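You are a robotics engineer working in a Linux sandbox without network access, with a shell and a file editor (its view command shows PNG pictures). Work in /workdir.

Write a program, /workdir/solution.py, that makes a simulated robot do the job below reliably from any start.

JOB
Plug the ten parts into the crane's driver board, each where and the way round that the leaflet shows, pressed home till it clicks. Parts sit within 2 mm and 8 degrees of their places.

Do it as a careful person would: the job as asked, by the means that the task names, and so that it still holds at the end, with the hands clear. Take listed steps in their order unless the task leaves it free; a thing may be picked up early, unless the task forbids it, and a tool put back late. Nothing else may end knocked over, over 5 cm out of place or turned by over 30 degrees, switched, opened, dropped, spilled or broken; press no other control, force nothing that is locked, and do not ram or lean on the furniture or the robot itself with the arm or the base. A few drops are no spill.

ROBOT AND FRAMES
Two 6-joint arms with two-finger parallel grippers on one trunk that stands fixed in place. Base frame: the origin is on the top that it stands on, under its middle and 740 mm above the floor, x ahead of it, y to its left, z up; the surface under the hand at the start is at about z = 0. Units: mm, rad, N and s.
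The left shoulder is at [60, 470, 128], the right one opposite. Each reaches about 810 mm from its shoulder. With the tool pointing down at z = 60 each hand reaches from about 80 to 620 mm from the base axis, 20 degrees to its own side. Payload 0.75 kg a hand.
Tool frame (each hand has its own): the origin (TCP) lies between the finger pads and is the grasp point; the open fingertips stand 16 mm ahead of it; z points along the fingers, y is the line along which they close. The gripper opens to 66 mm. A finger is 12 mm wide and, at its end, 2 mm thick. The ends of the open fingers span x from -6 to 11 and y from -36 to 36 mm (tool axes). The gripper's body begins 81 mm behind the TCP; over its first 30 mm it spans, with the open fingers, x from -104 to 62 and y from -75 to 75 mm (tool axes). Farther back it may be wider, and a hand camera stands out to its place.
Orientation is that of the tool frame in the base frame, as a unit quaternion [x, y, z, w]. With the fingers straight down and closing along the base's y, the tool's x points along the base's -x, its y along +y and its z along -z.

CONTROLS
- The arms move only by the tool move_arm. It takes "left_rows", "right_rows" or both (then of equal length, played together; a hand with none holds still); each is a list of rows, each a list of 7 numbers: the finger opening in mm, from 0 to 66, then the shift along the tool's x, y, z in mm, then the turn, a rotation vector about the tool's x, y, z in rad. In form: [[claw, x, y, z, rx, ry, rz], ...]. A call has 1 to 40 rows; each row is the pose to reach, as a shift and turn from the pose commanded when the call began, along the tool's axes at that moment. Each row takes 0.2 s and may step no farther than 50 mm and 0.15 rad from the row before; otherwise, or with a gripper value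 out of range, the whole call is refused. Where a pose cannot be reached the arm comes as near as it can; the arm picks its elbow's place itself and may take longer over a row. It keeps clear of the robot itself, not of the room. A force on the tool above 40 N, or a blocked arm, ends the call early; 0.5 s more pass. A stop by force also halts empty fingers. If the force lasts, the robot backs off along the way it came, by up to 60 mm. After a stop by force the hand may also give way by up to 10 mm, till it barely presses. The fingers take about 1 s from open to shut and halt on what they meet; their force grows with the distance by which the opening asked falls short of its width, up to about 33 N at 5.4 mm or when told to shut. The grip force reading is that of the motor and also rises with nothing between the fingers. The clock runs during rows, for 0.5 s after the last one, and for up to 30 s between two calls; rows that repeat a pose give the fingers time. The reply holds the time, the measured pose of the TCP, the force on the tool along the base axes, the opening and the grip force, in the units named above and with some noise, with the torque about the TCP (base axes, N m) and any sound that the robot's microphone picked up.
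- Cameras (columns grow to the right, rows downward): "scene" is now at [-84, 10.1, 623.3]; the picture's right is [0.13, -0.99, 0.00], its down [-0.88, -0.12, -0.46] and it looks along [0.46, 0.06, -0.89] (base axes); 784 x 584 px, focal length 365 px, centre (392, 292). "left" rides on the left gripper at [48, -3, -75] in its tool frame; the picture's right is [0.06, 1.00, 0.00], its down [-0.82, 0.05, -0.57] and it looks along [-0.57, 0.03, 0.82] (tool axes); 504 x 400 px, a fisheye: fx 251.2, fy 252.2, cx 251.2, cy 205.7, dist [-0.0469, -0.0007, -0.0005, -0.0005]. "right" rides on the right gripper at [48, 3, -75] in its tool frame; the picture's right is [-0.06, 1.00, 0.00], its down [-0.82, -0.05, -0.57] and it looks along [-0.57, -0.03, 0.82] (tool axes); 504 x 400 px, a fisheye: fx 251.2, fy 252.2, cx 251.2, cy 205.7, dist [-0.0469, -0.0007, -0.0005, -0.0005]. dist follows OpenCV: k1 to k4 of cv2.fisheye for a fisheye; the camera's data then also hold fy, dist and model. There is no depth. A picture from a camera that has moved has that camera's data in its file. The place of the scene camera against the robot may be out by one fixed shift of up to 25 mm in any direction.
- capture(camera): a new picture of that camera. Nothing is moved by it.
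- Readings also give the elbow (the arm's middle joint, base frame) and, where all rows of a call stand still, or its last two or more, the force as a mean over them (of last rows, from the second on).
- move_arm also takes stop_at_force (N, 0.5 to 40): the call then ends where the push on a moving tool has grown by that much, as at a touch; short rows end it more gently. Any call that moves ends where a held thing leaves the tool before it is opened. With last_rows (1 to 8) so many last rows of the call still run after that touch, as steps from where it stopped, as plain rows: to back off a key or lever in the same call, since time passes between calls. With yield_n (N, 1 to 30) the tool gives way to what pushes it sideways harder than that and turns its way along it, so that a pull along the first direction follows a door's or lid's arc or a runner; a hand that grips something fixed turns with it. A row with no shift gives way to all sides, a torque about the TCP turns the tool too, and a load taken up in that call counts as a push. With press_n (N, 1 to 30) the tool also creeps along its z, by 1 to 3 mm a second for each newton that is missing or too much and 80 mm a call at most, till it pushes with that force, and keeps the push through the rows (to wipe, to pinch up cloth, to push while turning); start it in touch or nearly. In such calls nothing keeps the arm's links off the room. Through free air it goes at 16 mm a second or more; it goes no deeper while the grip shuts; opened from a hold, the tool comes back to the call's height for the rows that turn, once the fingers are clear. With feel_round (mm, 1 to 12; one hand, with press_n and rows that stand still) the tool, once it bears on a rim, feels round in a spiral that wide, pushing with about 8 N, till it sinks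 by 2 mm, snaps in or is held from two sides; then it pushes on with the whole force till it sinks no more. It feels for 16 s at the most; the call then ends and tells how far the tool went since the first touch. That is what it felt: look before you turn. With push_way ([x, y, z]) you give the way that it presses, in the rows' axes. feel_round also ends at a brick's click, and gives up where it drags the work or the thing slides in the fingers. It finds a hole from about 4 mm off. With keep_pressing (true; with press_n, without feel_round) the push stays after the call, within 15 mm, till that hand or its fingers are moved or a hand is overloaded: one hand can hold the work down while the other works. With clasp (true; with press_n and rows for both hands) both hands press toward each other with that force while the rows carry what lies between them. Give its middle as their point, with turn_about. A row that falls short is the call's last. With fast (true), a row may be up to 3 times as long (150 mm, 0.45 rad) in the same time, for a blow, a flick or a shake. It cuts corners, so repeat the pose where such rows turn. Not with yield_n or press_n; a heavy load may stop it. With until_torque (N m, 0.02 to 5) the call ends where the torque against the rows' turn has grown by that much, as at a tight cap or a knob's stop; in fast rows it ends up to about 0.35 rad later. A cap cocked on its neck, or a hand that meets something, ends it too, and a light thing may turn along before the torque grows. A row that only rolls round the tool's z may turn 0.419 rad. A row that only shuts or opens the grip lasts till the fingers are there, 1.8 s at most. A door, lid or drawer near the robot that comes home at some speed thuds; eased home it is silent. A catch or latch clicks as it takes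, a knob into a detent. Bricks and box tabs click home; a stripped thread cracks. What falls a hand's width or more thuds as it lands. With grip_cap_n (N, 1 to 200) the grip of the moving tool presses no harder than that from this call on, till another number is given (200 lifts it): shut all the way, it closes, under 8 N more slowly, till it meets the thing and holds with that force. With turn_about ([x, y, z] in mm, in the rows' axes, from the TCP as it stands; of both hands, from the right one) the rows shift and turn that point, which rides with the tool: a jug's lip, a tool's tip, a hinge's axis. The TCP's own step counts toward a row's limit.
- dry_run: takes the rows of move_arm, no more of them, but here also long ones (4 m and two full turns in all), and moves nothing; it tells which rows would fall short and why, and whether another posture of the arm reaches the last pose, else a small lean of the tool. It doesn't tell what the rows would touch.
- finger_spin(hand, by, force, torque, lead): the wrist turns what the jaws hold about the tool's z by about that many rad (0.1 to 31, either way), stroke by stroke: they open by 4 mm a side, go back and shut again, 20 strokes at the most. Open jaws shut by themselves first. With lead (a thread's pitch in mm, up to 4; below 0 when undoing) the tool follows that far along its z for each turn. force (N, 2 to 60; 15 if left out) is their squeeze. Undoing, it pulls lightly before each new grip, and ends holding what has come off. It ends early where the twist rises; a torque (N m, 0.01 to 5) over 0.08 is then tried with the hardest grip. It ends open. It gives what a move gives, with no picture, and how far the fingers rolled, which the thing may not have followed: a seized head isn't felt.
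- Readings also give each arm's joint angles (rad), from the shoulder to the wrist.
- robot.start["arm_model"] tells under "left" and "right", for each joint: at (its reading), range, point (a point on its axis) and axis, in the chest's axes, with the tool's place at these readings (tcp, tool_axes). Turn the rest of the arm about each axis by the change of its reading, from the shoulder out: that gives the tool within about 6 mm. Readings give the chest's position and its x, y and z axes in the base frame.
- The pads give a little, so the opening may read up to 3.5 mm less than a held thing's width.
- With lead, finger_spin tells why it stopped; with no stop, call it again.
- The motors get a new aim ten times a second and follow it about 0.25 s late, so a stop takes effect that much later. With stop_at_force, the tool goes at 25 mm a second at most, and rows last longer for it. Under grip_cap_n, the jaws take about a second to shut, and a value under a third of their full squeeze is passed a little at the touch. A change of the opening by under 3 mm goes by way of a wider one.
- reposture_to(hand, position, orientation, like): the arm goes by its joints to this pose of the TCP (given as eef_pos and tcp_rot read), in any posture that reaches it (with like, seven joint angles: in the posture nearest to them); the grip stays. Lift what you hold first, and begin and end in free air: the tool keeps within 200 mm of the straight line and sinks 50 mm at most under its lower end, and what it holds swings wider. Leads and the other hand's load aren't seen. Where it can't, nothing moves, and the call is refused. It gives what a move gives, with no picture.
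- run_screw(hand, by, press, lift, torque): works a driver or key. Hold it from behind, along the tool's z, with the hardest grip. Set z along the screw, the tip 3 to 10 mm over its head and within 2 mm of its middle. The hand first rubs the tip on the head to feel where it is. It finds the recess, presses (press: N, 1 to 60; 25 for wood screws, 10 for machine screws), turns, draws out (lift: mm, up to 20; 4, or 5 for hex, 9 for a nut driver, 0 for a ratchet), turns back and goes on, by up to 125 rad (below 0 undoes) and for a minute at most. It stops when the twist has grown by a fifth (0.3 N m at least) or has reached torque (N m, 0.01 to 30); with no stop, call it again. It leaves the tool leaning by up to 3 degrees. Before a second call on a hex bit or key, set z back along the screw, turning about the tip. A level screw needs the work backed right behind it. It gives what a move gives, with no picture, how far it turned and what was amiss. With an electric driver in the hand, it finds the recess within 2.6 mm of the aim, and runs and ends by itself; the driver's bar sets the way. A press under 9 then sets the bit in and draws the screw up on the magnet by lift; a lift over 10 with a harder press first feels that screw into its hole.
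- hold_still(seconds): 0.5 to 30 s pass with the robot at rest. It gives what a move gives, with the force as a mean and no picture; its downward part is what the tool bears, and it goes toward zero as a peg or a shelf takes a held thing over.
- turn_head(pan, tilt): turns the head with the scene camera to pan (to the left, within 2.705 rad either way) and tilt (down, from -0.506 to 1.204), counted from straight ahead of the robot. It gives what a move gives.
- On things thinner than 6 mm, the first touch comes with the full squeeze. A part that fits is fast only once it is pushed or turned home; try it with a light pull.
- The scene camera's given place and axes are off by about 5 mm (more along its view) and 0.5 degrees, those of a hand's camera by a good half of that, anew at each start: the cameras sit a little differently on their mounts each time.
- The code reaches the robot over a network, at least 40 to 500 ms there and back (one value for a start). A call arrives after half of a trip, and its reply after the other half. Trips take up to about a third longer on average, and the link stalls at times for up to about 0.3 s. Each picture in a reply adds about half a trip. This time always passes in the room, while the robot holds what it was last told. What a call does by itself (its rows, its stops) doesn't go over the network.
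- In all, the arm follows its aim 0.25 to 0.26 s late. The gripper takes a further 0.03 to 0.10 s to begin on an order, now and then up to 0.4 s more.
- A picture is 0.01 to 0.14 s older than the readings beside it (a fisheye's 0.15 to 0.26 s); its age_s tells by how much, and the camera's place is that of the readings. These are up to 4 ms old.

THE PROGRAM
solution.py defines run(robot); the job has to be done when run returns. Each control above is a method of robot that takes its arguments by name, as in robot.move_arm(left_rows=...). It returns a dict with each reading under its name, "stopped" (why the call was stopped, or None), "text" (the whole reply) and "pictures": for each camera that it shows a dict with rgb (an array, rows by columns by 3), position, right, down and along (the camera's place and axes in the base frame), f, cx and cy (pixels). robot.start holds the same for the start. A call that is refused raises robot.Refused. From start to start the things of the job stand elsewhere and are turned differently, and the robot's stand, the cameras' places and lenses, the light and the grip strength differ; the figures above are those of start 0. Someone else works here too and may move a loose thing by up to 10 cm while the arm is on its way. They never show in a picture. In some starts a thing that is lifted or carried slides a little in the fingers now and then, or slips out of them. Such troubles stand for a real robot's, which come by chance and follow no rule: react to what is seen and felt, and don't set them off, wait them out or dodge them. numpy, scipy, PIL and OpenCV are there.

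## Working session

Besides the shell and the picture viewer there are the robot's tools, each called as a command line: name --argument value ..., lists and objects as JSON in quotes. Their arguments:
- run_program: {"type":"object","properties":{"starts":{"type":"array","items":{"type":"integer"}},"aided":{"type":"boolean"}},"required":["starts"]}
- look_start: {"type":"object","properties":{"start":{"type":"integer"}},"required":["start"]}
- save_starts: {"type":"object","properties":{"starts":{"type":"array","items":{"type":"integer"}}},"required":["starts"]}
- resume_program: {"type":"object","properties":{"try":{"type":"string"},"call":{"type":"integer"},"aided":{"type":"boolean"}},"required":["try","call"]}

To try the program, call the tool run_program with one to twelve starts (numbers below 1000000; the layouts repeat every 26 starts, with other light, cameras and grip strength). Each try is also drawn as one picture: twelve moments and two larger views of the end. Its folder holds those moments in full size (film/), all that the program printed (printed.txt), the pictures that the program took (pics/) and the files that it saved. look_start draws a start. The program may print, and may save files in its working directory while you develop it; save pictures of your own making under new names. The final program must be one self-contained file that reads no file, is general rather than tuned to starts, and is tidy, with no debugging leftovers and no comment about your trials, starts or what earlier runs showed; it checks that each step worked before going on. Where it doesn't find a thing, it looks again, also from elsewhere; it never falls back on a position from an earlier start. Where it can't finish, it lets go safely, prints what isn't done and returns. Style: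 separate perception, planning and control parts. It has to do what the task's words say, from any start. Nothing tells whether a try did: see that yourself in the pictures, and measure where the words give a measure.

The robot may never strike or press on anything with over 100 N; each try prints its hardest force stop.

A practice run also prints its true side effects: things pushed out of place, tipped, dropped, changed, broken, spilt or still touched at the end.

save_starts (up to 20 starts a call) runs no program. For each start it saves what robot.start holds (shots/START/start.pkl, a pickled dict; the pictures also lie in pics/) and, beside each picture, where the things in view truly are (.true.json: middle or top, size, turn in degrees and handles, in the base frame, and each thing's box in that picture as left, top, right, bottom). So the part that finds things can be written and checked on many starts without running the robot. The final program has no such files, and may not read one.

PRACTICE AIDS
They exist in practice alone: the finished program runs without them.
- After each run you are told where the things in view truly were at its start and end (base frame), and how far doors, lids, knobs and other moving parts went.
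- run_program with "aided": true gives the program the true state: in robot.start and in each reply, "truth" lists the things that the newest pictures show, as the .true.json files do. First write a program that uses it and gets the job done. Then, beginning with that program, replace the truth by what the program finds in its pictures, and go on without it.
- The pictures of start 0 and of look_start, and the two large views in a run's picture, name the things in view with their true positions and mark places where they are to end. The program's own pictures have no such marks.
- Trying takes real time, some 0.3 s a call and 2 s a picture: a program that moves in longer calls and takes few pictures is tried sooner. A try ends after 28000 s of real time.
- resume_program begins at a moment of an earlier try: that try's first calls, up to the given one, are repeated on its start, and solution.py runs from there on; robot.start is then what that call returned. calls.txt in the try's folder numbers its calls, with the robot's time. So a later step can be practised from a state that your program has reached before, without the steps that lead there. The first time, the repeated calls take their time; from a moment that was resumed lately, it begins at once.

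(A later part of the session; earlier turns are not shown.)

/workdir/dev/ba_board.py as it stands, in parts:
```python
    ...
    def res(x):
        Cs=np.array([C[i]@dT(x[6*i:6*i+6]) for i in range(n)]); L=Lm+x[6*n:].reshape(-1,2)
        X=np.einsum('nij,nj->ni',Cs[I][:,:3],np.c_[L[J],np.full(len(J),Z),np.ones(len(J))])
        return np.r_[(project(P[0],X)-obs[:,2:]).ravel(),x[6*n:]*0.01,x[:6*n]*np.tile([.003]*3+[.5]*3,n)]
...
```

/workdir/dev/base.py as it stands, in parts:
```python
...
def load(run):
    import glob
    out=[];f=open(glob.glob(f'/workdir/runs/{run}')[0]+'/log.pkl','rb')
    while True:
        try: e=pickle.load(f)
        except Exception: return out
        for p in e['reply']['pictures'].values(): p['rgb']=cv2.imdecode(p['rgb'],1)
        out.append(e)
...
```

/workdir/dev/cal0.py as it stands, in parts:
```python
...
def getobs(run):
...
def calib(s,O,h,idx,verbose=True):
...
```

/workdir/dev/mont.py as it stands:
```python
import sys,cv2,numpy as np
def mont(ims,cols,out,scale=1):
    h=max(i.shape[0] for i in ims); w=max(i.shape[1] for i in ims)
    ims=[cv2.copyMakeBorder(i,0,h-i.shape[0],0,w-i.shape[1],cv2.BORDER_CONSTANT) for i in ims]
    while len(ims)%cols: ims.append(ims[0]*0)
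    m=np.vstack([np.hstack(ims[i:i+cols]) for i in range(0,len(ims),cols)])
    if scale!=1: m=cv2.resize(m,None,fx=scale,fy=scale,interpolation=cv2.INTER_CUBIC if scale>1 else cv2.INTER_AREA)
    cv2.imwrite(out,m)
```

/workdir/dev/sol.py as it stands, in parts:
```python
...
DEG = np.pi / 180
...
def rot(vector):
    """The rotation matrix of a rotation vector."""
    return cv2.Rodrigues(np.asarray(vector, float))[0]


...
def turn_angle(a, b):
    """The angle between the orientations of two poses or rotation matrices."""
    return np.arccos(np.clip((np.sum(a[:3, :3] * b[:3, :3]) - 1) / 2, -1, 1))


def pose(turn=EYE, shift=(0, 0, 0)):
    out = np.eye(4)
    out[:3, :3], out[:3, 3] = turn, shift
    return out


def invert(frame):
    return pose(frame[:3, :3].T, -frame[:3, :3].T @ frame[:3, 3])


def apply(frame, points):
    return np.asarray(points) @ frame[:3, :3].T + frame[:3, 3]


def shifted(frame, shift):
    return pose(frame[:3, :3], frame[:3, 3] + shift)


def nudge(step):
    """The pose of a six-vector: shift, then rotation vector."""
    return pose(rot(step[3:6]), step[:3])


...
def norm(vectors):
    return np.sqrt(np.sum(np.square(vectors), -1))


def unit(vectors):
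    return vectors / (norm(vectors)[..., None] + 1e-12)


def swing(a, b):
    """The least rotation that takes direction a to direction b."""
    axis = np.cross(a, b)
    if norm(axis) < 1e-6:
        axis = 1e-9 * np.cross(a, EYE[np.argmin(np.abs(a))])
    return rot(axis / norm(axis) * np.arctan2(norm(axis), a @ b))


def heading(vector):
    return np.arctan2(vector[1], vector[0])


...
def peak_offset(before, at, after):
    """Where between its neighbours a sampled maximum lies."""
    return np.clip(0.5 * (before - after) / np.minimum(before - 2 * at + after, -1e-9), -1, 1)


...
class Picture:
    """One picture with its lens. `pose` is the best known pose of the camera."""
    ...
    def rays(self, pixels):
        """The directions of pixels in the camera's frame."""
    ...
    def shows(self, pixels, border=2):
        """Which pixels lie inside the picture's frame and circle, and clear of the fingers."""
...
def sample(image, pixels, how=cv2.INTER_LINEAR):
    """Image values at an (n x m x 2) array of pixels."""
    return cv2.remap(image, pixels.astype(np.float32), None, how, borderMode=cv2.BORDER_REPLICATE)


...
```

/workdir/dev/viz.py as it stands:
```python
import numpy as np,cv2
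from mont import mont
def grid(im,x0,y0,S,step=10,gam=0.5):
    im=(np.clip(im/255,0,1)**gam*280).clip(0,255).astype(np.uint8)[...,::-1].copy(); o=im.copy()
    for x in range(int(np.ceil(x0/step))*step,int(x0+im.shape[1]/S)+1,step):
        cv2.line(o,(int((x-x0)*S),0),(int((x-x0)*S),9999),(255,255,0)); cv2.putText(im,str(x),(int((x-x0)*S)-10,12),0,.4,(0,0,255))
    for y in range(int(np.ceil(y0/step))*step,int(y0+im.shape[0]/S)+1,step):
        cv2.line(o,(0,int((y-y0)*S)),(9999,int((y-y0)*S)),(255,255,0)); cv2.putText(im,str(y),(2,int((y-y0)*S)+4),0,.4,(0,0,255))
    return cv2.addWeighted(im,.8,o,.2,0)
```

View /tmp/a.png

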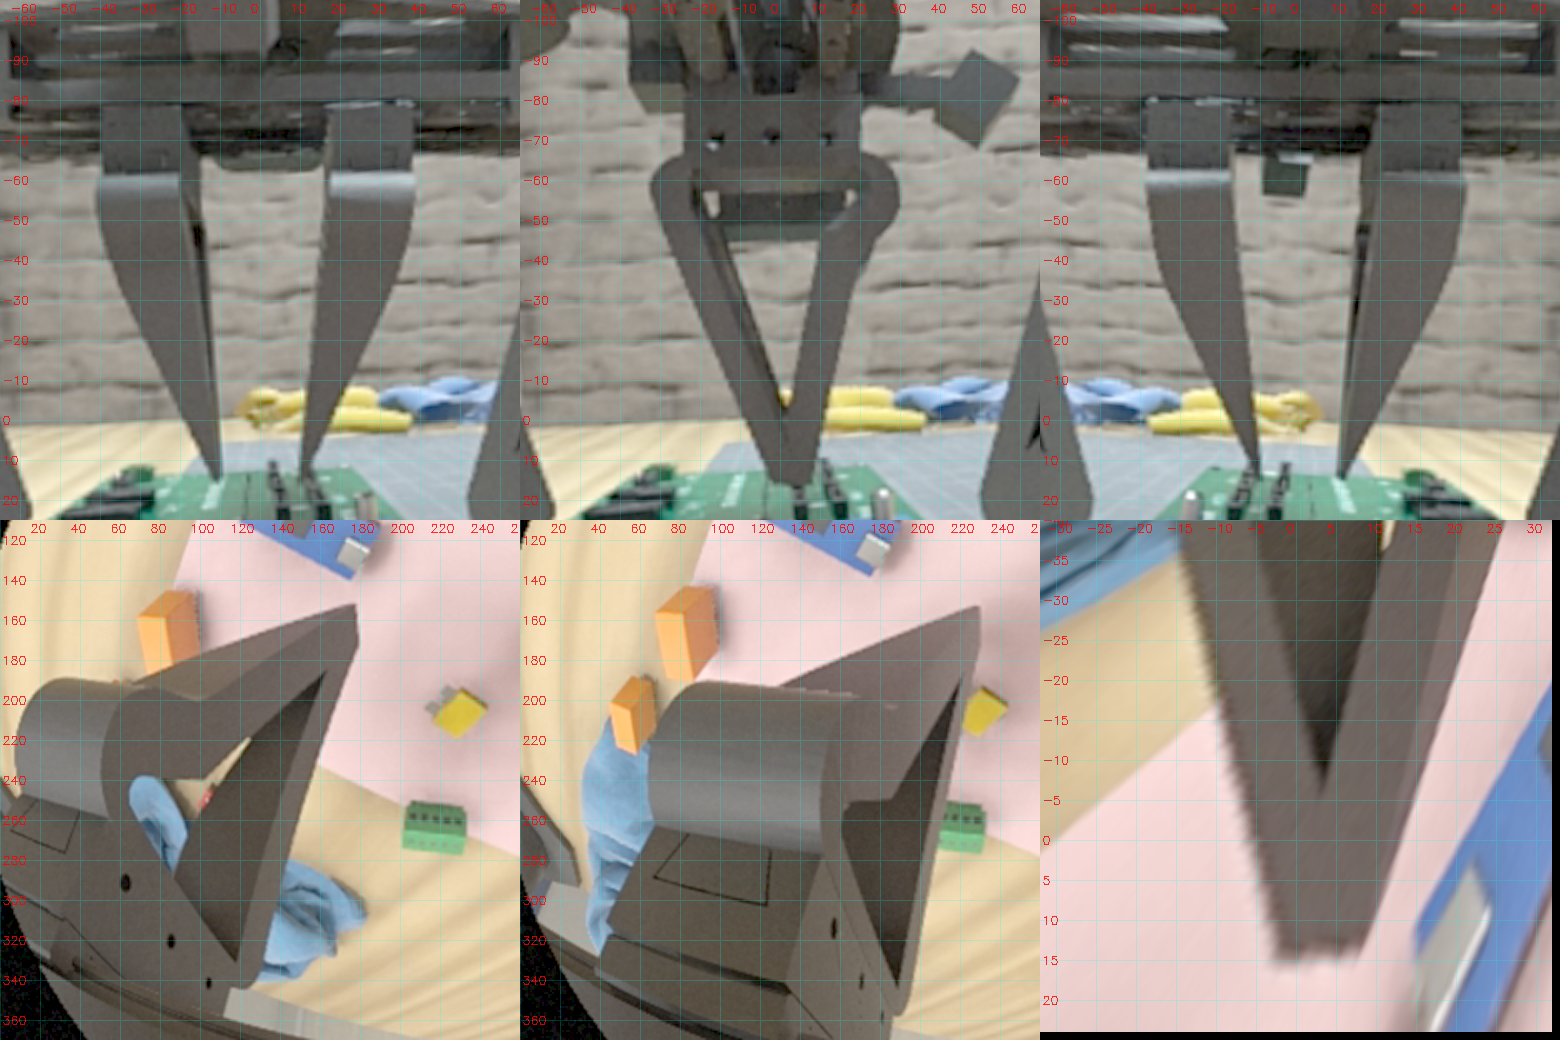

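```bash
cd /workdir; cat > src/10_shapes.py <<'E'


def hidden_by(points, eye, lows, highs):
    """Which points have one of the axis-aligned boxes between them and the eye."""
    rate = 1 / (eye - points + 1e-9).T[:, None]
    first = (np.transpose(lows)[..., None] - points.T[:, None]) * rate
    second = (np.transpose(highs)[..., None] - points.T[:, None]) * rate
    enter = np.maximum(np.minimum(first, second).max(0), 0)
    leave = np.minimum(np.maximum(first, second).min(0), 1)
    return np.any(enter < leave, 0)


# ======================================================================================
# Models
# ======================================================================================

# ---- The parts (z up from the tips of the pins, x and y as the board's when plugged in) ----

AIR, BODY, DARK, METAL, PINS, TAB = range(6)  # how a piece looks; BODY is the part's own colour


class Piece:
    """A box or an upright cylinder. One with no thickness is a mark on another's face."""

    def __init__(self, look, size, heights, at=(0, 0), round_=False):
        self.look = look
        self.low = np.r_[np.subtract(at, np.divide(size, 2)), heights[0]]
        self.high = np.r_[np.add(at, np.divide(size, 2)), heights[1]]
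        self.round = round_
        self.flat = bool(np.any(self.low == self.high))
        self.facing = None
        if round_:
            angles = np.linspace(0, 2 * np.pi, 12 if size[0] < 8 else 36, endpoint=False)
            ring = np.c_[np.cos(angles), np.sin(angles)]
        else:
            ring = np.array([(1, 1), (-1, 1), (-1, -1), (1, -1)])
        self.ring = at + ring * size / 2
        self.corners = np.array([(*xy, z) for z in heights for xy in self.ring])

    def edges(self):
        """Each edge as its ends, and for both faces at it their normal and their extent."""
        bottom, top = np.split(self.corners, 2)
        rise = top[0] - bottom[0]
        for i in range(len(top)):
            side, before = top[i] - top[i - 1], top[i - 1] - top[i - 2]
            out = unit(np.cross(side, Z))
            inward = -out * (self.high - self.low)
            yield top[i - 1], top[i], Z, out, inward, -rise, False
            if rise[2] > 0:
                yield bottom[i - 1], bottom[i], -Z, out, inward, rise, False
                yield bottom[i - 1], top[i - 1], unit(np.cross(before, Z)), out, -before, side, self.round


class Shape:
    """A part's pieces, with points along their edges for fitting it to pictures."""

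    def __init__(self, pieces, spacing=1.2):
        self.pieces = pieces
        self.solids = [p for p in pieces if not p.flat]
        self.corners = np.concatenate([p.corners for p in self.solids])
        self.low, self.high = self.corners.min(0), self.corners.max(0)
        self.centre = (self.low + self.high) / 2
        self.radius = norm(self.corners - self.centre).max()
        self.levels = sorted({p.low[2] for p in self.solids})
        rows = []
        for index, piece in enumerate(pieces):
            if piece.flat:
                piece.facing = (piece.low == piece.high) * np.sign(piece.low - self.centre)
            for a, b, *faces, smooth in piece.edges() if piece.look != PINS else ():
                if piece.flat:
                    faces = [piece.facing, 0 * Z, 0 * Z, 0 * Z]
                count = int(round(norm(b - a) / spacing + 0.3 * piece.round))
                for share in (np.arange(count) + 0.5) / max(count, 1):
                    rows.append(np.r_[a + share * (b - a), unit(b - a), np.ravel(faces), smooth, index])
        rows = np.array(rows)
        rows = rows[np.unique(rows[:, :3].round(3), axis=0, return_index=True)[1]]
        self.points, self.along = rows[:, :3], rows[:, 3:6]
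        self.normals, self.extents = rows[:, 6:12].reshape(-1, 2, 3), rows[:, 12:18].reshape(-1, 2, 3)
        self.smooth, self.owner = rows[:, 18] > 0, rows[:, 19].astype(int)
        boxes = [p for p in self.solids if p.look != PINS and not p.round]
        self.blocks = (np.reshape([p.low + 0.02 for p in boxes], (-1, 3)),
                       np.reshape([p.high - 0.02 for p in boxes], (-1, 3)))

    def visible_edges(self, eye):
        """The edge points seen from the eye, and which of their two faces are."""
        front = np.einsum("nfk,nk->nf", self.normals, eye - self.points) > 0
        index = np.flatnonzero(front.any(1) & ~(self.smooth & front.all(1)))
        index = index[~hidden_by(self.points[index], eye, *self.blocks)]
        return index, front[index]

    def far_to_near(self, eye):
        level = np.searchsorted(self.levels, eye[2]) - 1
        solids = sorted(self.solids, reverse=True, key=lambda p: (
            abs(self.levels.index(p.low[2]) - level), np.hypot(*(p.low + p.high - 2 * eye)[:2])))
        return solids + [p for p in self.pieces if p.flat and p.facing @ (eye - p.low) > 0]


def module_pieces(size, pin_row, *on_top):
    length, offset = pin_row
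    return [Piece(PINS, (length, 1), (0, 6), (0, -offset)), Piece(PINS, (length, 1), (0, 6), (0, offset)),
            Piece(DARK, np.subtract(size, 1), (6, 12)), Piece(BODY, size, (12, 14)), *on_top]


def plug_pieces(poles):
    pieces = [Piece(BODY, (5 * poles - 0.6, 9.4), (0, 6)), Piece(BODY, (5 * poles + 3, 14), (6, 21))]
    for x in 5 * (np.arange(poles) - (poles - 1) / 2):
        pieces.append(Piece(METAL, (3.6, 3.6), (21, 21), (x, 0), round_=True))
        pieces += [Piece(DARK, (3.4, 0), (9.5, 14), (x, y)) for y in (-7, 7)]
    return pieces


@dataclass(eq=False)
class Kind:
    """A sort of part."""
    name: str
    shape: Shape
    tint: tuple  # of its body, see tint()
    turns: int  # in how many ways round it looks and fits the same
    ups: tuple  # its axes that may point up when it lies about


ANY_SIDE = (Z, -Z, X, -X, Y, -Y)
PROCESSOR = Kind("processor module", Shape(module_pieces(
    (44, 20), (38, 7.62), Piece(METAL, (8, 8), (14, 18), (-19, 0)),
    Piece(DARK, (8, 8), (14, 15.2), (3, 0)), Piece(METAL, (4, 4), (14, 16), (15, 0)))),
    (-0.3, -0.45), 1, ANY_SIDE)
AMPLIFIER = Kind("amplifier module", Shape(module_pieces(
    (22, 17), (18, 6.35), Piece(METAL, (11, 11), (14, 24), (-3, 0)),
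    Piece(METAL, (4.5, 4.5), (14, 17), (7, 0)))), (0.72, 0.0), 1, ANY_SIDE)
DISPLAY = Kind("display module", Shape(module_pieces(
    (38, 26), (20, 10.16), Piece(DARK, (34, 17), (14, 16), (0, -3)),
    Piece(TAB, (16, 4), (14, 16), (0, 10)))), (0.35, -0.62), 1, ANY_SIDE)
FUSE = Kind("flat fuse", Shape([
    Piece(METAL, (5.2, 0.8), (0, 6.5), (-4.7, 0)), Piece(METAL, (5.2, 0.8), (0, 6.5), (4.7, 0)),
    Piece(BODY, (19, 5), (6.5, 19))]), (0.2, 0.65), 2, (Y, -Z, X))
SHORT_PLUG = Kind("short terminal plug", Shape(plug_pieces(2)), (-0.62, 0.5), 2, (Z, -Z, X, Y))
LONG_PLUG = Kind("long terminal plug", Shape(plug_pieces(5)), (-0.62, 0.5), 2, (Z, -Z, X, Y))
RELAY = Kind("plug-in relay", Shape([
    Piece(PINS, (1, 20), (0, 6), (-4, 0)), Piece(PINS, (1, 20), (0, 6), (4, 0)),
    Piece(BODY, (14, 28), (6, 28))]), (0.5, 0.33), 2, (Z, -Z, X, Y))
KNOB = Kind("speed knob", Shape([
    Piece(BODY, (18, 18), (0, 16), round_=True), Piece(DARK, (6.6, 6.6), (0, 0), round_=True)]),
    (0.02, -0.02), 24, (Z, -Z, X))
KINDS = (PROCESSOR, AMPLIFIER, DISPLAY, FUSE, SHORT_PLUG, LONG_PLUG, RELAY, KNOB)
E
cat > src/24_parts.py <<'E'


# ---- A part from close by --------------------------------------------------------------

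TINT_BINS = 48
TINT_GRID = np.stack(np.meshgrid(*[np.linspace(-1, 1, 2 * TINT_BINS + 1)] * 2), -1)


def tint(rgb):
    """Red less green and green less blue, as shares of the brightness."""
    rgb = np.asarray(rgb, np.float32)
    return -np.diff(rgb) / (rgb.max(-1, keepdims=True) + 8)


def tint_density(tints, own):
    """How likely tints are on a surface of its own tint, which gloss may pale."""
    strength = norm(np.array(own))
    if strength < 0.1:
        return np.exp(-0.5 * (norm(tints - own) / 0.07) ** 2) * 12
    along = tints @ unit(np.array(own))
    across = tints @ unit(np.array([-own[1], own[0]]))
    paling = np.interp(along / strength, (0.1, 0.3, 0.6, 0.8, 1.25, 1.5), (0, 0.15, 0.5, 1, 1, 0))
    return np.exp(-0.5 * (across / 0.08) ** 2) * paling * 8


def edge_profiles(image, pixels, normals, reach):
    """Offsets along the normals, in half pixels, and the image's values there."""
    offsets = np.arange(-2 * reach - 4, 2 * reach + 5) / 2
    lines = pixels[:, None] + offsets[:, None] * normals[:, None]
    aside = normals[:, None, ::-1] * [0.7, -0.7]
    return offsets, (sample(image, lines + aside) + sample(image, lines - aside)) / 2


def strongest_steps(offsets, steps, merit):
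    """For each profile the offset, size and merit of the best local maximum of its steps."""
    peaks = (steps[:, 1:-1] >= steps[:, :-2]) & (steps[:, 1:-1] > steps[:, 2:])
    merit = merit[:, 1:-1] * peaks
    rows, best = np.arange(len(steps)), merit.argmax(1)
    fine = peak_offset(*(steps[rows, best + k] for k in range(3)))
    return offsets[best + 1] + fine / 2, steps[rows, best + 1], merit[rows, best]


class PartView:
    """The piece of a picture round one part, and how each pixel suits the part's looks.

    Poses are given in any frame in which `camera` is the camera's pose.
    """

    FINE = 3  # drawing cells per pixel

    def __init__(self, picture, camera, kind, near, slack=10):
        self.picture, self.kind, self.to_camera = picture, kind, invert(camera)
        middle = apply(self.to_camera, near)
        self.scale = picture.focal[0] / norm(middle)
        half = self.scale * (kind.shape.radius + slack) + 6
        size = np.array(picture.rgb.shape[1::-1])
        self.origin = np.clip(picture.pixels(middle) - half, 0, size - 16).astype(int)
        end = np.clip(picture.pixels(middle) + half, self.origin + 16, size).astype(int)
        window = np.s_[self.origin[1]:end[1], self.origin[0]:end[0]]
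        self.rgb = picture.rgb[window].astype(np.float32)
        self.open = picture.hidden[window] == 0
        self.suits = self._suits() * self.open
        self.body = (self.suits[BODY] + self.open) / 2
        self.layers = np.dstack([cv2.GaussianBlur(self.rgb, (0, 0), 0.5), self.body]).astype(np.float32)

    def _suits(self):
        soft = cv2.GaussianBlur(self.rgb, (0, 0), 0.7)
        tints, light = tint(soft), soft.max(2)
        rim = np.ones(light.shape, bool)
        inset = min(light.shape) // 7
        rim[inset:-inset, inset:-inset] = False
        cells = np.rint((tints + 1) * TINT_BINS).astype(int)
        around = np.zeros(TINT_GRID.shape[:2], np.float32)
        np.add.at(around, (cells[rim][:, 1], cells[rim][:, 0]), TINT_BINS ** 2 / rim.sum())
        around = 0.9 * cv2.GaussianBlur(around, (0, 0), 1.2) + 0.1 * cv2.GaussianBlur(around, (0, 0), 3)
        around = around[cells[..., 1], cells[..., 0]] + 0.15
        body, tab, grey = (1 - around / (around + tint_density(tints, own))
                           for own in (self.kind.tint, FUSE.tint, KNOB.tint))
        level = np.percentile(light[rim], 70)
        dark = np.interp(light / level, (0.25, 0.55), (1, 0))
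        if self.kind is KNOB:
            dark = np.interp(light / level, (0.1, 0.25), (1, 0))
            body *= 1 - 0.5 * dark
        else:
            dark = np.maximum(dark, 0.7 * grey) * (1 - body)
        ripple = np.abs(light - cv2.medianBlur(light.astype(np.uint8), 7)) / (light + 30)
        busy = np.interp(cv2.GaussianBlur(ripple, (0, 0), 1.5), (0.012, 0.05), (0, 1))
        return np.array([0 * body, 2 * body - 1, 1.1 * dark - 0.5, 0.7 * np.maximum(grey, busy * (1 - body)) - 0.25,
                         1.2 * busy * (1 - body) - 0.5, 2 * tab - 1])

    def draw(self, part):
        """The look of each pixel if the part has that pose."""
        in_camera = self.to_camera @ part
        pieces = self.kind.shape.far_to_near(invert(in_camera)[:3, 3])
        corners = self.picture.pixels(apply(in_camera, np.concatenate([p.corners for p in pieces])))
        corners = np.rint(((corners - self.origin) * self.FINE + self.FINE // 2) * 8).astype(np.int32)
        looks = np.zeros(np.multiply(self.open.shape, self.FINE), np.uint8)
        for piece in pieces:
            own, corners = corners[:len(piece.corners)], corners[len(piece.corners):]
            cv2.fillConvexPoly(looks, cv2.convexHull(own), piece.look, shift=3)
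        return looks[self.FINE // 2::self.FINE, self.FINE // 2::self.FINE]

    def cover(self, looks):
        """How well the drawn looks suit the picture, in square mm."""
        return np.take_along_axis(self.suits, looks[None], 0).sum() / self.scale ** 2

    def slide(self, part):
        """The part moved sideways, at its height, to where it suits best; and its cover there."""
        looks = self.draw(part)
        x, y, width, height = cv2.boundingRect(np.ascontiguousarray(looks))
        if width == 0:
            return part, -np.inf
        looks = looks[y:y + height, x:x + width]
        cover = sum(cv2.matchTemplate(self.suits[look].astype(np.float32), (looks == look).astype(np.float32),
                                      cv2.TM_CCORR) for look in np.unique(looks) if look != AIR)
        _, best, _, at = cv2.minMaxLoc(cover)
        camera, middle = invert(self.to_camera), apply(part, self.kind.shape.centre)
        ray = camera[:3, :3] @ self.picture.rays(self.picture.pixels(apply(self.to_camera, middle)) + at - (x, y))
        there = camera[:3, 3] + ray * (middle[2] - camera[2, 3]) / ray[2]
        return shifted(part, there - middle), best / self.scale ** 2

    def edges(self, part, reach):
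        """Seeks the part's edges in the picture.

        Returns how far each was found from its place (pixels), how that changes with a nudge of
        the part, a weight, and the clarity of the edge.
        """
        shape, in_camera = self.kind.shape, self.to_camera @ part
        index, front = shape.visible_edges(invert(in_camera)[:3, 3])
        pixels, motion = self.picture.motion(in_camera, shape.points[index])
        along = np.einsum("nij,nj->ni", motion[..., :3], shape.along[index])
        normals = unit(along[:, ::-1] * [1, -1])
        rates = np.einsum("ni,nij->nj", normals, motion)
        widths = np.where(front, np.abs(np.einsum("nj,nfj->nf", rates[:, :3], shape.extents[index])), 99).min(1)
        local = pixels - self.origin
        sides = sample(np.ascontiguousarray(self.draw(part)), local[:, None] + [[-1.3], [1.3]] * normals[:, None],
                       cv2.INTER_NEAREST)
        crease = front.all(1)
        weight = np.where(crease, 0.7 * (widths > 3), np.where((widths > 0.7) & (widths < 3.5), 0.5, 1))
        weight *= np.where((sides == BODY).any(1), 1, 0.6 * ~crease) * (sides != PINS).all(1).clip(0.4)
        weight *= np.minimum(norm(along) / self.scale + 0.2, 1) * self.picture.shows(pixels)

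        offsets, values = edge_profiles(self.layers, local, normals, reach)
        colour, body = values[..., :3], values[..., 3]
        steps = norm(colour[:, 4:-2] - colour[:, 2:-4])
        relative = steps / (colour[:, 3:-3].max(2) + 40)
        wanted = (sides == BODY).astype(float)
        fitting = (1 - np.abs(body[:, :-6] - wanted[:, :1])) * (1 - np.abs(body[:, 6:] - wanted[:, 1:]))
        nearness = np.exp(-0.5 * (offsets[3:-3] / reach) ** 2)
        clarity = relative / (relative + 0.06) * (0.25 + 0.75 * np.sqrt(fitting.clip(0)))
        miss, _, merit = strongest_steps(offsets[3:-3], steps, clarity * nearness)
        self.last = index, pixels, normals
        return miss, rates, weight, merit

    def score(self, part):
        """How well the pose explains the picture, by area and by edges, in square mm."""
        miss, _, weight, clarity = self.edges(part, 1.5)
        return self.cover(self.draw(part)) + 3 * np.sum(weight * (clarity * np.exp(-(miss / 0.9) ** 2) - 0.2))


def fit_part(views, part, pull, reaches=(5, 3, 2, 1.5)):
    """Refines a part's pose on its edges. `pull(pose)` gives residuals of what else is known."""
    for reach in reaches:
        miss, rates, weight, clarity = map(np.concatenate, zip(*(v.edges(part, reach) for v in views)))
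        known = pull(part)
        known_rates = np.array([pull(part @ nudge(1e-4 * axis)) - known for axis in np.eye(6)]).T * 1e4
        damping = np.diag([0.3] * 3 + [6.0] * 3)
        step = np.zeros(6)
        for spread in (reach, reach / 2, reach / 3, reach / 4):
            trust = weight * clarity / np.hypot(1, (miss - rates @ step) / spread)
            step = np.linalg.lstsq(np.r_[rates * trust[:, None], known_rates, damping],
                                   np.r_[miss * trust, -known, np.zeros(6)], rcond=None)[0]
        part = part @ nudge(step)
    return part


def resting(kind, up, floor, firm):
    """The pull toward lying level on the floor with that axis up."""
    height = floor + np.max((kind.shape.centre - kind.shape.corners) @ up)

    def pull(part):
        return firm * np.r_[(part[:2, :3] @ up) / (2 * DEG), apply(part, kind.shape.centre)[2] - height]
    return pull


def locate_part(views, near, floor, keep=7):
    """The poses that a part lying about may have, best first, each with its score."""
    kind, shape = views[0].kind, views[0].kind.shape
    guesses = []
    for up in kind.ups:
        height = floor + np.max((shape.centre - shape.corners) @ up)
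        for yaw in np.arange(0, 360 / (kind.turns if up[2] else 1), 15) * DEG:
            guess = pose(rot(Z * yaw) @ swing(up, Z), [*near[:2], height]) @ pose(shift=-shape.centre)
            guesses.append((*views[0].slide(guess), up))
    chosen = []
    for guess, _, up in sorted(guesses, key=lambda g: -g[1]):
        if len(chosen) < keep and all(turn_angle(guess, other) > 25 * DEG for other, _ in chosen):
            chosen.append((guess, up))
    found = []
    for guess, up in chosen:
        level = fit_part(views, guess, resting(kind, up, floor, 3), (5, 3, 2))
        leaning = fit_part(views, level, resting(kind, up, floor, 0.15), (5, 4, 3, 2, 1.5))
        for part, share in ((level, 1), (leaning, 0.95)):
            found.append((share * np.mean([view.score(part) for view in views]), part))
    return sorted(found, key=lambda f: -f[0])
E
cat >> dev/viz.py <<'E'
def overlay(view,part,size=260,text=''):
    import sol
    s=size/max(view.rgb.shape[:2]); im=cv2.resize(view.rgb.astype(np.uint8)[...,::-1],None,fx=s,fy=s,interpolation=cv2.INTER_CUBIC)
    if part is not None:
        sh=view.kind.shape; c=view.to_camera@part; idx,_=sh.visible_edges(sol.invert(c)[:3,3])
        for u in (view.picture.pixels(sol.apply(c,sh.points[idx]))-view.origin+.5)*s-.5: cv2.circle(im,(int(u[0]*8),int(u[1]*8)),5,(255,255,0),-1,cv2.LINE_AA,3)
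    cv2.putText(im,text,(2,12),0,.42,(0,0,0),3);cv2.putText(im,text,(2,12),0,.42,(255,255,255))
    return im
E
cat > dev/parts0.py <<'E'
from cal0 import *
from viz import *
import collections
IDX=[*range(12),*range(18,24)]
KN={k.name:k for k in KINDS}
if not os.path.exists('dev/G.pkl'):
  G=collections.defaultdict(list)
  for st in (5,7):
    s,O=getobs(f'006_start{st}'); cal={h:calib(s,O,h,IDX,0) for h in ('left','right')}
    for e in base.load(f'005_start{st}'):
        if e['call']=='capture':
            h=e['note']['h'];t=e['note']['tag'];p=Picture(e['reply']['pictures'][h]); p.pose=cal[h][0](p.pose)@cal[h][1]
            G[(st,t['name'],t['tilt'],h)].append((p,t))
  pickle.dump(G,open('dev/G.pkl','wb'))
G=pickle.load(open('dev/G.pkl','rb'))
if __name__=='__main__':
  ims=[];F={}
  for key,l in G.items():
    t=l[0][1];k=KN[t['name']];c=np.array(t['centre']); fl=6*(t['foot_top_z'][0]>3)
    V=[PartView(p,p.pose,k,c,6) for p,_ in l]; V=V[1:]+V[:1]; t0=time.time()
    f=locate_part(V[:2],c,fl); t1=time.time(); T=fit_part(V,f[0][1],lambda p:np.zeros(1)); F[key]=T
    print(key,len(l),apply(T,k.shape.centre)-c,round(heading(T[:,0])/DEG-t['yaw']),round(np.arccos(T[2,2])/DEG,1),np.array([x[0] for x in f[:6]]).round(),round(t1-t0,1))
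    ims.append(overlay(V[1],fit_part(V[1:2],T,lambda p:np.zeros(1))))
  mont(ims,6,'/tmp/a.png'); pickle.dump(F,open('dev/F.pkl','wb'))
E
./py dev/parts0.py
```

```text
(5, 'processor module', 0, 'right') 3 [-0.49 -0.07 -1.27] 0 0.5 [743. 710. 522. 505. 158. 147.] 0.9
(5, 'amplifier module', 0, 'left') 7 [-0.16 -0.1  -1.06] 0 3.1 [269. 268. 265. 166. 159. 144.] 0.6
(5, 'display module', 0, 'right') 7 [-0.44  0.25 -1.14] 0 0.5 [553. 544. 136. 132. 116. 112.] 0.8
(5, 'plug-in relay', 0, 'right') 2 [ 0.27 -0.64 -1.63] -181 0.7 [763. 737. 737. 730. 575. 572.] 0.5
(5, 'plug-in relay', 90, 'left') 5 [-0.05 -0.47 -0.6 ] 210 91.1 [723. 701. 549. 526. 517. 514.] 0.3
(5, 'flat fuse', 90, 'right') 3 [ 0.21 -0.45 -1.07] 1 89.7 [253. 249. 248. 211. 210. 210.] 0.2
(5, 'short terminal plug', 0, 'left') 6 [-0.57  0.14 -0.96] -1 1.3 [326. 323. 216. 207. 192. 177.] 0.2
(5, 'long terminal plug', 0, 'right') 7 [-0.67  0.11 -0.7 ] 180 0.1 [514. 488. 374. 328. 198. 150.] 0.5
(5, 'speed knob', 0, 'right') 7 [-0.35  0.72 -0.94] -138 3.7 [277. 269. 203. 199. 195. 194.] 0.2
(7, 'processor module', 0, 'right') 6 [-0.54 -0.38 -0.51] 0 0.2 [723. 685. 499. 480. 229. 161.] 0.7
(7, 'amplifier module', 0, 'right') 7 [-0.64  0.16 -1.28] 1 1.6 [223. 223. 220. 176. 129. 121.] 0.8
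(7, 'amplifier module', 180, 'right') 7 [-1.24  0.99  0.19] 180 179.4 [319. 318. 311. 311. 305. 303.] 0.6
(7, 'display module', 17, 'right') 7 [-0.62  0.56 -1.06] 0 15.6 [457. 367.  96.  82.  63.  63.] 0.8
(7, 'plug-in relay', 0, 'left') 7 [-0.1   0.02 -0.64] 1 1.0 [673. 648. 551. 548. 468. 451.] 0.3
(7, 'flat fuse', 90, 'left') 7 [ 0.36  0.21 -0.8 ] 1 92.0 [232. 222. 190. 185. 163. 157.] 0.2
(7, 'short terminal plug', 0, 'right') 7 [-0.6   0.45 -1.21] 0 0.7 [382. 367. 367. 310. 285. 274.] 0.3
(7, 'long terminal plug', 0, 'right') 7 [-1.18  0.31 -0.73] 180 0.5 [412. 402. 207. 198. 196. 189.] 0.6
(7, 'speed knob', 0, 'left') 7 [-0.25  0.26 -1.03] -5 1.7 [42. 18. 17. -5. -6. -8.] 0.2
```

View /tmp/a.png

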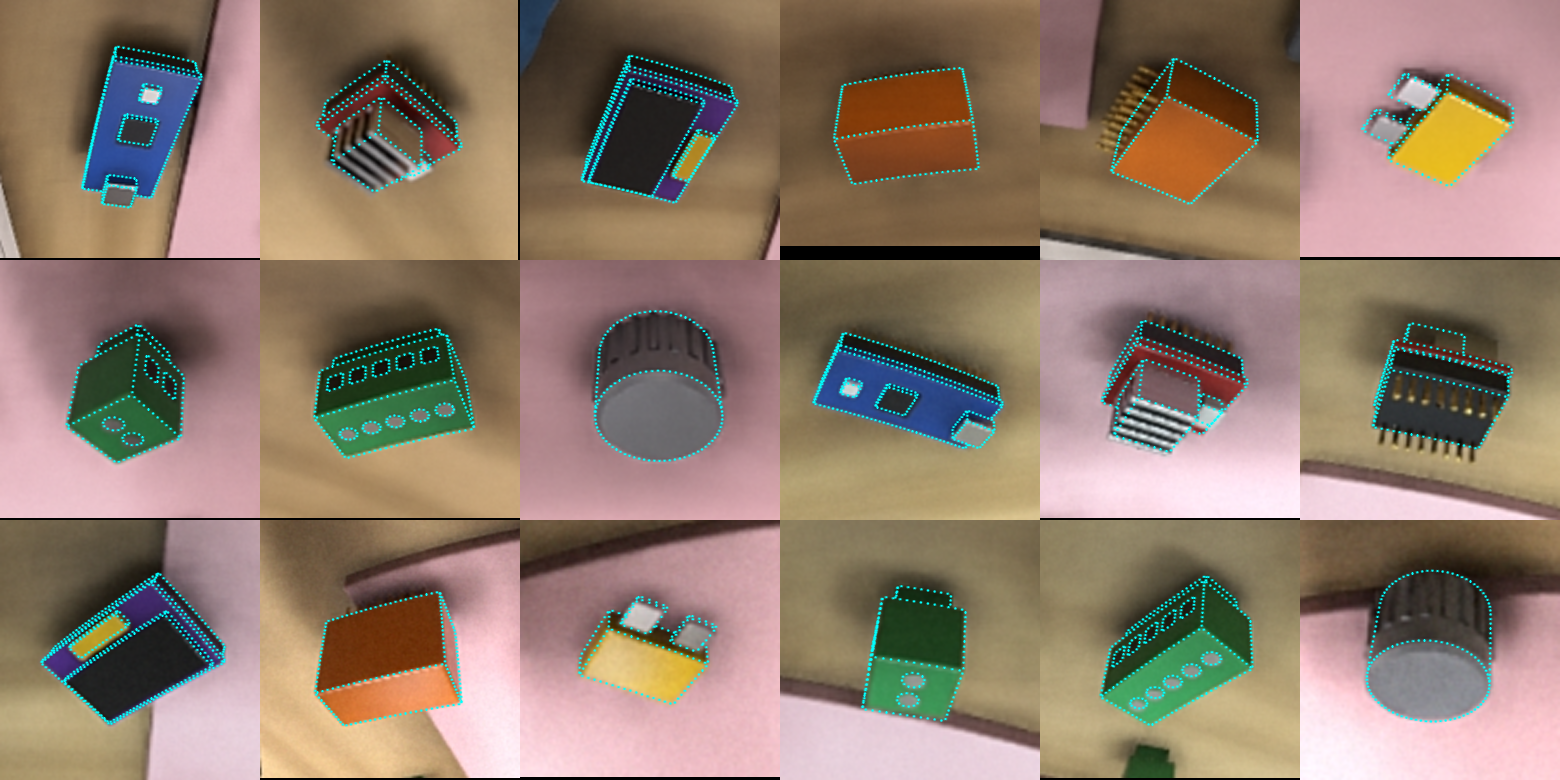

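```bash
cd /workdir && ls -la . src dev runs && cat py && wc -l src/* dev/*.py
```

```text
.:
total 44
drwxr-xr-x  8 agent agent 4096 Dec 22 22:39 .
drwxr-xr-x 22 root  root  4096 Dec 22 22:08 ..
drwxr-xr-x  3 agent agent 4096 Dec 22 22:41 dev
drwxr-xr-x  2 agent agent 4096 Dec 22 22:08 pics
-rwxr-xr-x  1 agent agent  124 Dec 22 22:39 py
drwxr-xr-x 12 agent agent 4096 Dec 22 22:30 runs
drwxr-xr-x 28 agent agent 4096 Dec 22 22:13 shots
-rw-r--r--  1 agent agent 1855 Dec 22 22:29 solution.py
drwxr-xr-x  2 agent agent 4096 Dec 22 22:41 src
drwxr-xr-x  3 agent agent 4096 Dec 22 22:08 start0

dev:
total 320840
drwxr-xr-x 3 agent agent     4096 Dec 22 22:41 .
drwxr-xr-x 8 agent agent     4096 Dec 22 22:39 ..
-rw-r--r-- 1 agent agent     7322 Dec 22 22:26 C10.pkl
-rw-r--r-- 1 agent agent     7322 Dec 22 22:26 C10b.pkl
-rw-r--r-- 1 agent agent     3579 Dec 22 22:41 F.pkl
-rw-r--r-- 1 agent agent 87981954 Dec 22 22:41 G.pkl
drwxr-xr-x 2 agent agent     4096 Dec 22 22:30 __pycache__
-rw-r--r-- 1 agent agent     2533 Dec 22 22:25 ba_board.py
-rw-r--r-- 1 agent agent     4851 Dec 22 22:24 base.py
-rw-r--r-- 1 agent agent      157 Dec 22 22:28 build.py
-rw-r--r-- 1 agent agent     2481 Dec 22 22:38 cal0.py
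-rw-r--r-- 1 agent agent      483 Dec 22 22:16 mont.py
-rw-r--r-- 1 agent agent     1548 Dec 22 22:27 mos.py
-rw-r--r-- 1 agent agent 58697453 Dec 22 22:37 obs_006_start10.pkl
-rw-r--r-- 1 agent agent 61104991 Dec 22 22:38 obs_006_start14.pkl
-rw-r--r-- 1 agent agent 59510902 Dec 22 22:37 obs_006_start5.pkl
-rw-r--r-- 1 agent agent 61102429 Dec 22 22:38 obs_006_start7.pkl
-rw-r--r-- 1 agent agent     1253 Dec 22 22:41 parts0.py
-rw-r--r-- 1 agent agent     2484 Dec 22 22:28 print.b64
-rw-r--r-- 1 agent agent      632 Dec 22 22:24 rect.py
-rw-r--r-- 1 agent agent    37341 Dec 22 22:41 sol.py
-rw-r--r-- 1 agent agent     1216 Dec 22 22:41 viz.py

runs:
total 48
drwxr-xr-x 12 agent agent 4096 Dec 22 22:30 .
drwxr-xr-x  8 agent agent 4096 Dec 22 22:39 ..
drwxr-xr-x  3 agent agent 4096 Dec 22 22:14 003_start3
drwxr-xr-x  4 agent agent 4096 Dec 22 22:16 004_start0
drwxr-xr-x  4 agent agent 4096 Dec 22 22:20 005_start0
drwxr-xr-x  4 agent agent 4096 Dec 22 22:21 005_start10
drwxr-xr-x  4 agent agent 4096 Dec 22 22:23 005_start5
drwxr-xr-x  4 agent agent 4096 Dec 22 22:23 005_start7
drwxr-xr-x  4 agent agent 4096 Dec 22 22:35 006_start10
drwxr-xr-x  4 agent agent 4096 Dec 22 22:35 006_start14
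drwxr-xr-x  4 agent agent 4096 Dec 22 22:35 006_start5
drwxr-xr-x  4 agent agent 4096 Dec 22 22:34 006_start7

src:
total 52
drwxr-xr-x 2 agent agent  4096 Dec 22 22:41 .
drwxr-xr-x 8 agent agent  4096 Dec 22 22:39 ..
-rw-r--r-- 1 agent agent  3135 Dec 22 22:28 00_head.py
-rw-r--r-- 1 agent agent  7230 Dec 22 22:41 10_shapes.py
-rw-r--r-- 1 agent agent  3646 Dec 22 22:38 11_board_model.py
-rw-r--r-- 1 agent agent  2365 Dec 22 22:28 12_arm_model.py
-rw-r--r-- 1 agent agent  3239 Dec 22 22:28 20_picture.py
-rw-r--r-- 1 agent agent  6871 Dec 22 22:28 22_board.py
-rw-r--r-- 1 agent agent 10855 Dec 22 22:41 24_parts.py
#!/bin/bash
cd /workdir; python3 dev/build.py; OPENBLAS_NUM_THREADS=1 PYTHONPATH=$PYTHONPATH:/workdir/dev exec python3 "$@"
  111 src/00_head.py
  144 src/10_shapes.py
   45 src/11_board_model.py
   48 src/12_arm_model.py
   64 src/20_picture.py
  113 src/22_board.py
  205 src/24_parts.py
   40 dev/ba_board.py
   99 dev/base.py
    3 dev/build.py
   41 dev/cal0.py
    8 dev/mont.py
   24 dev/mos.py
   24 dev/parts0.py
   13 dev/rect.py
  730 dev/sol.py
   17 dev/viz.py
 1729 total
```

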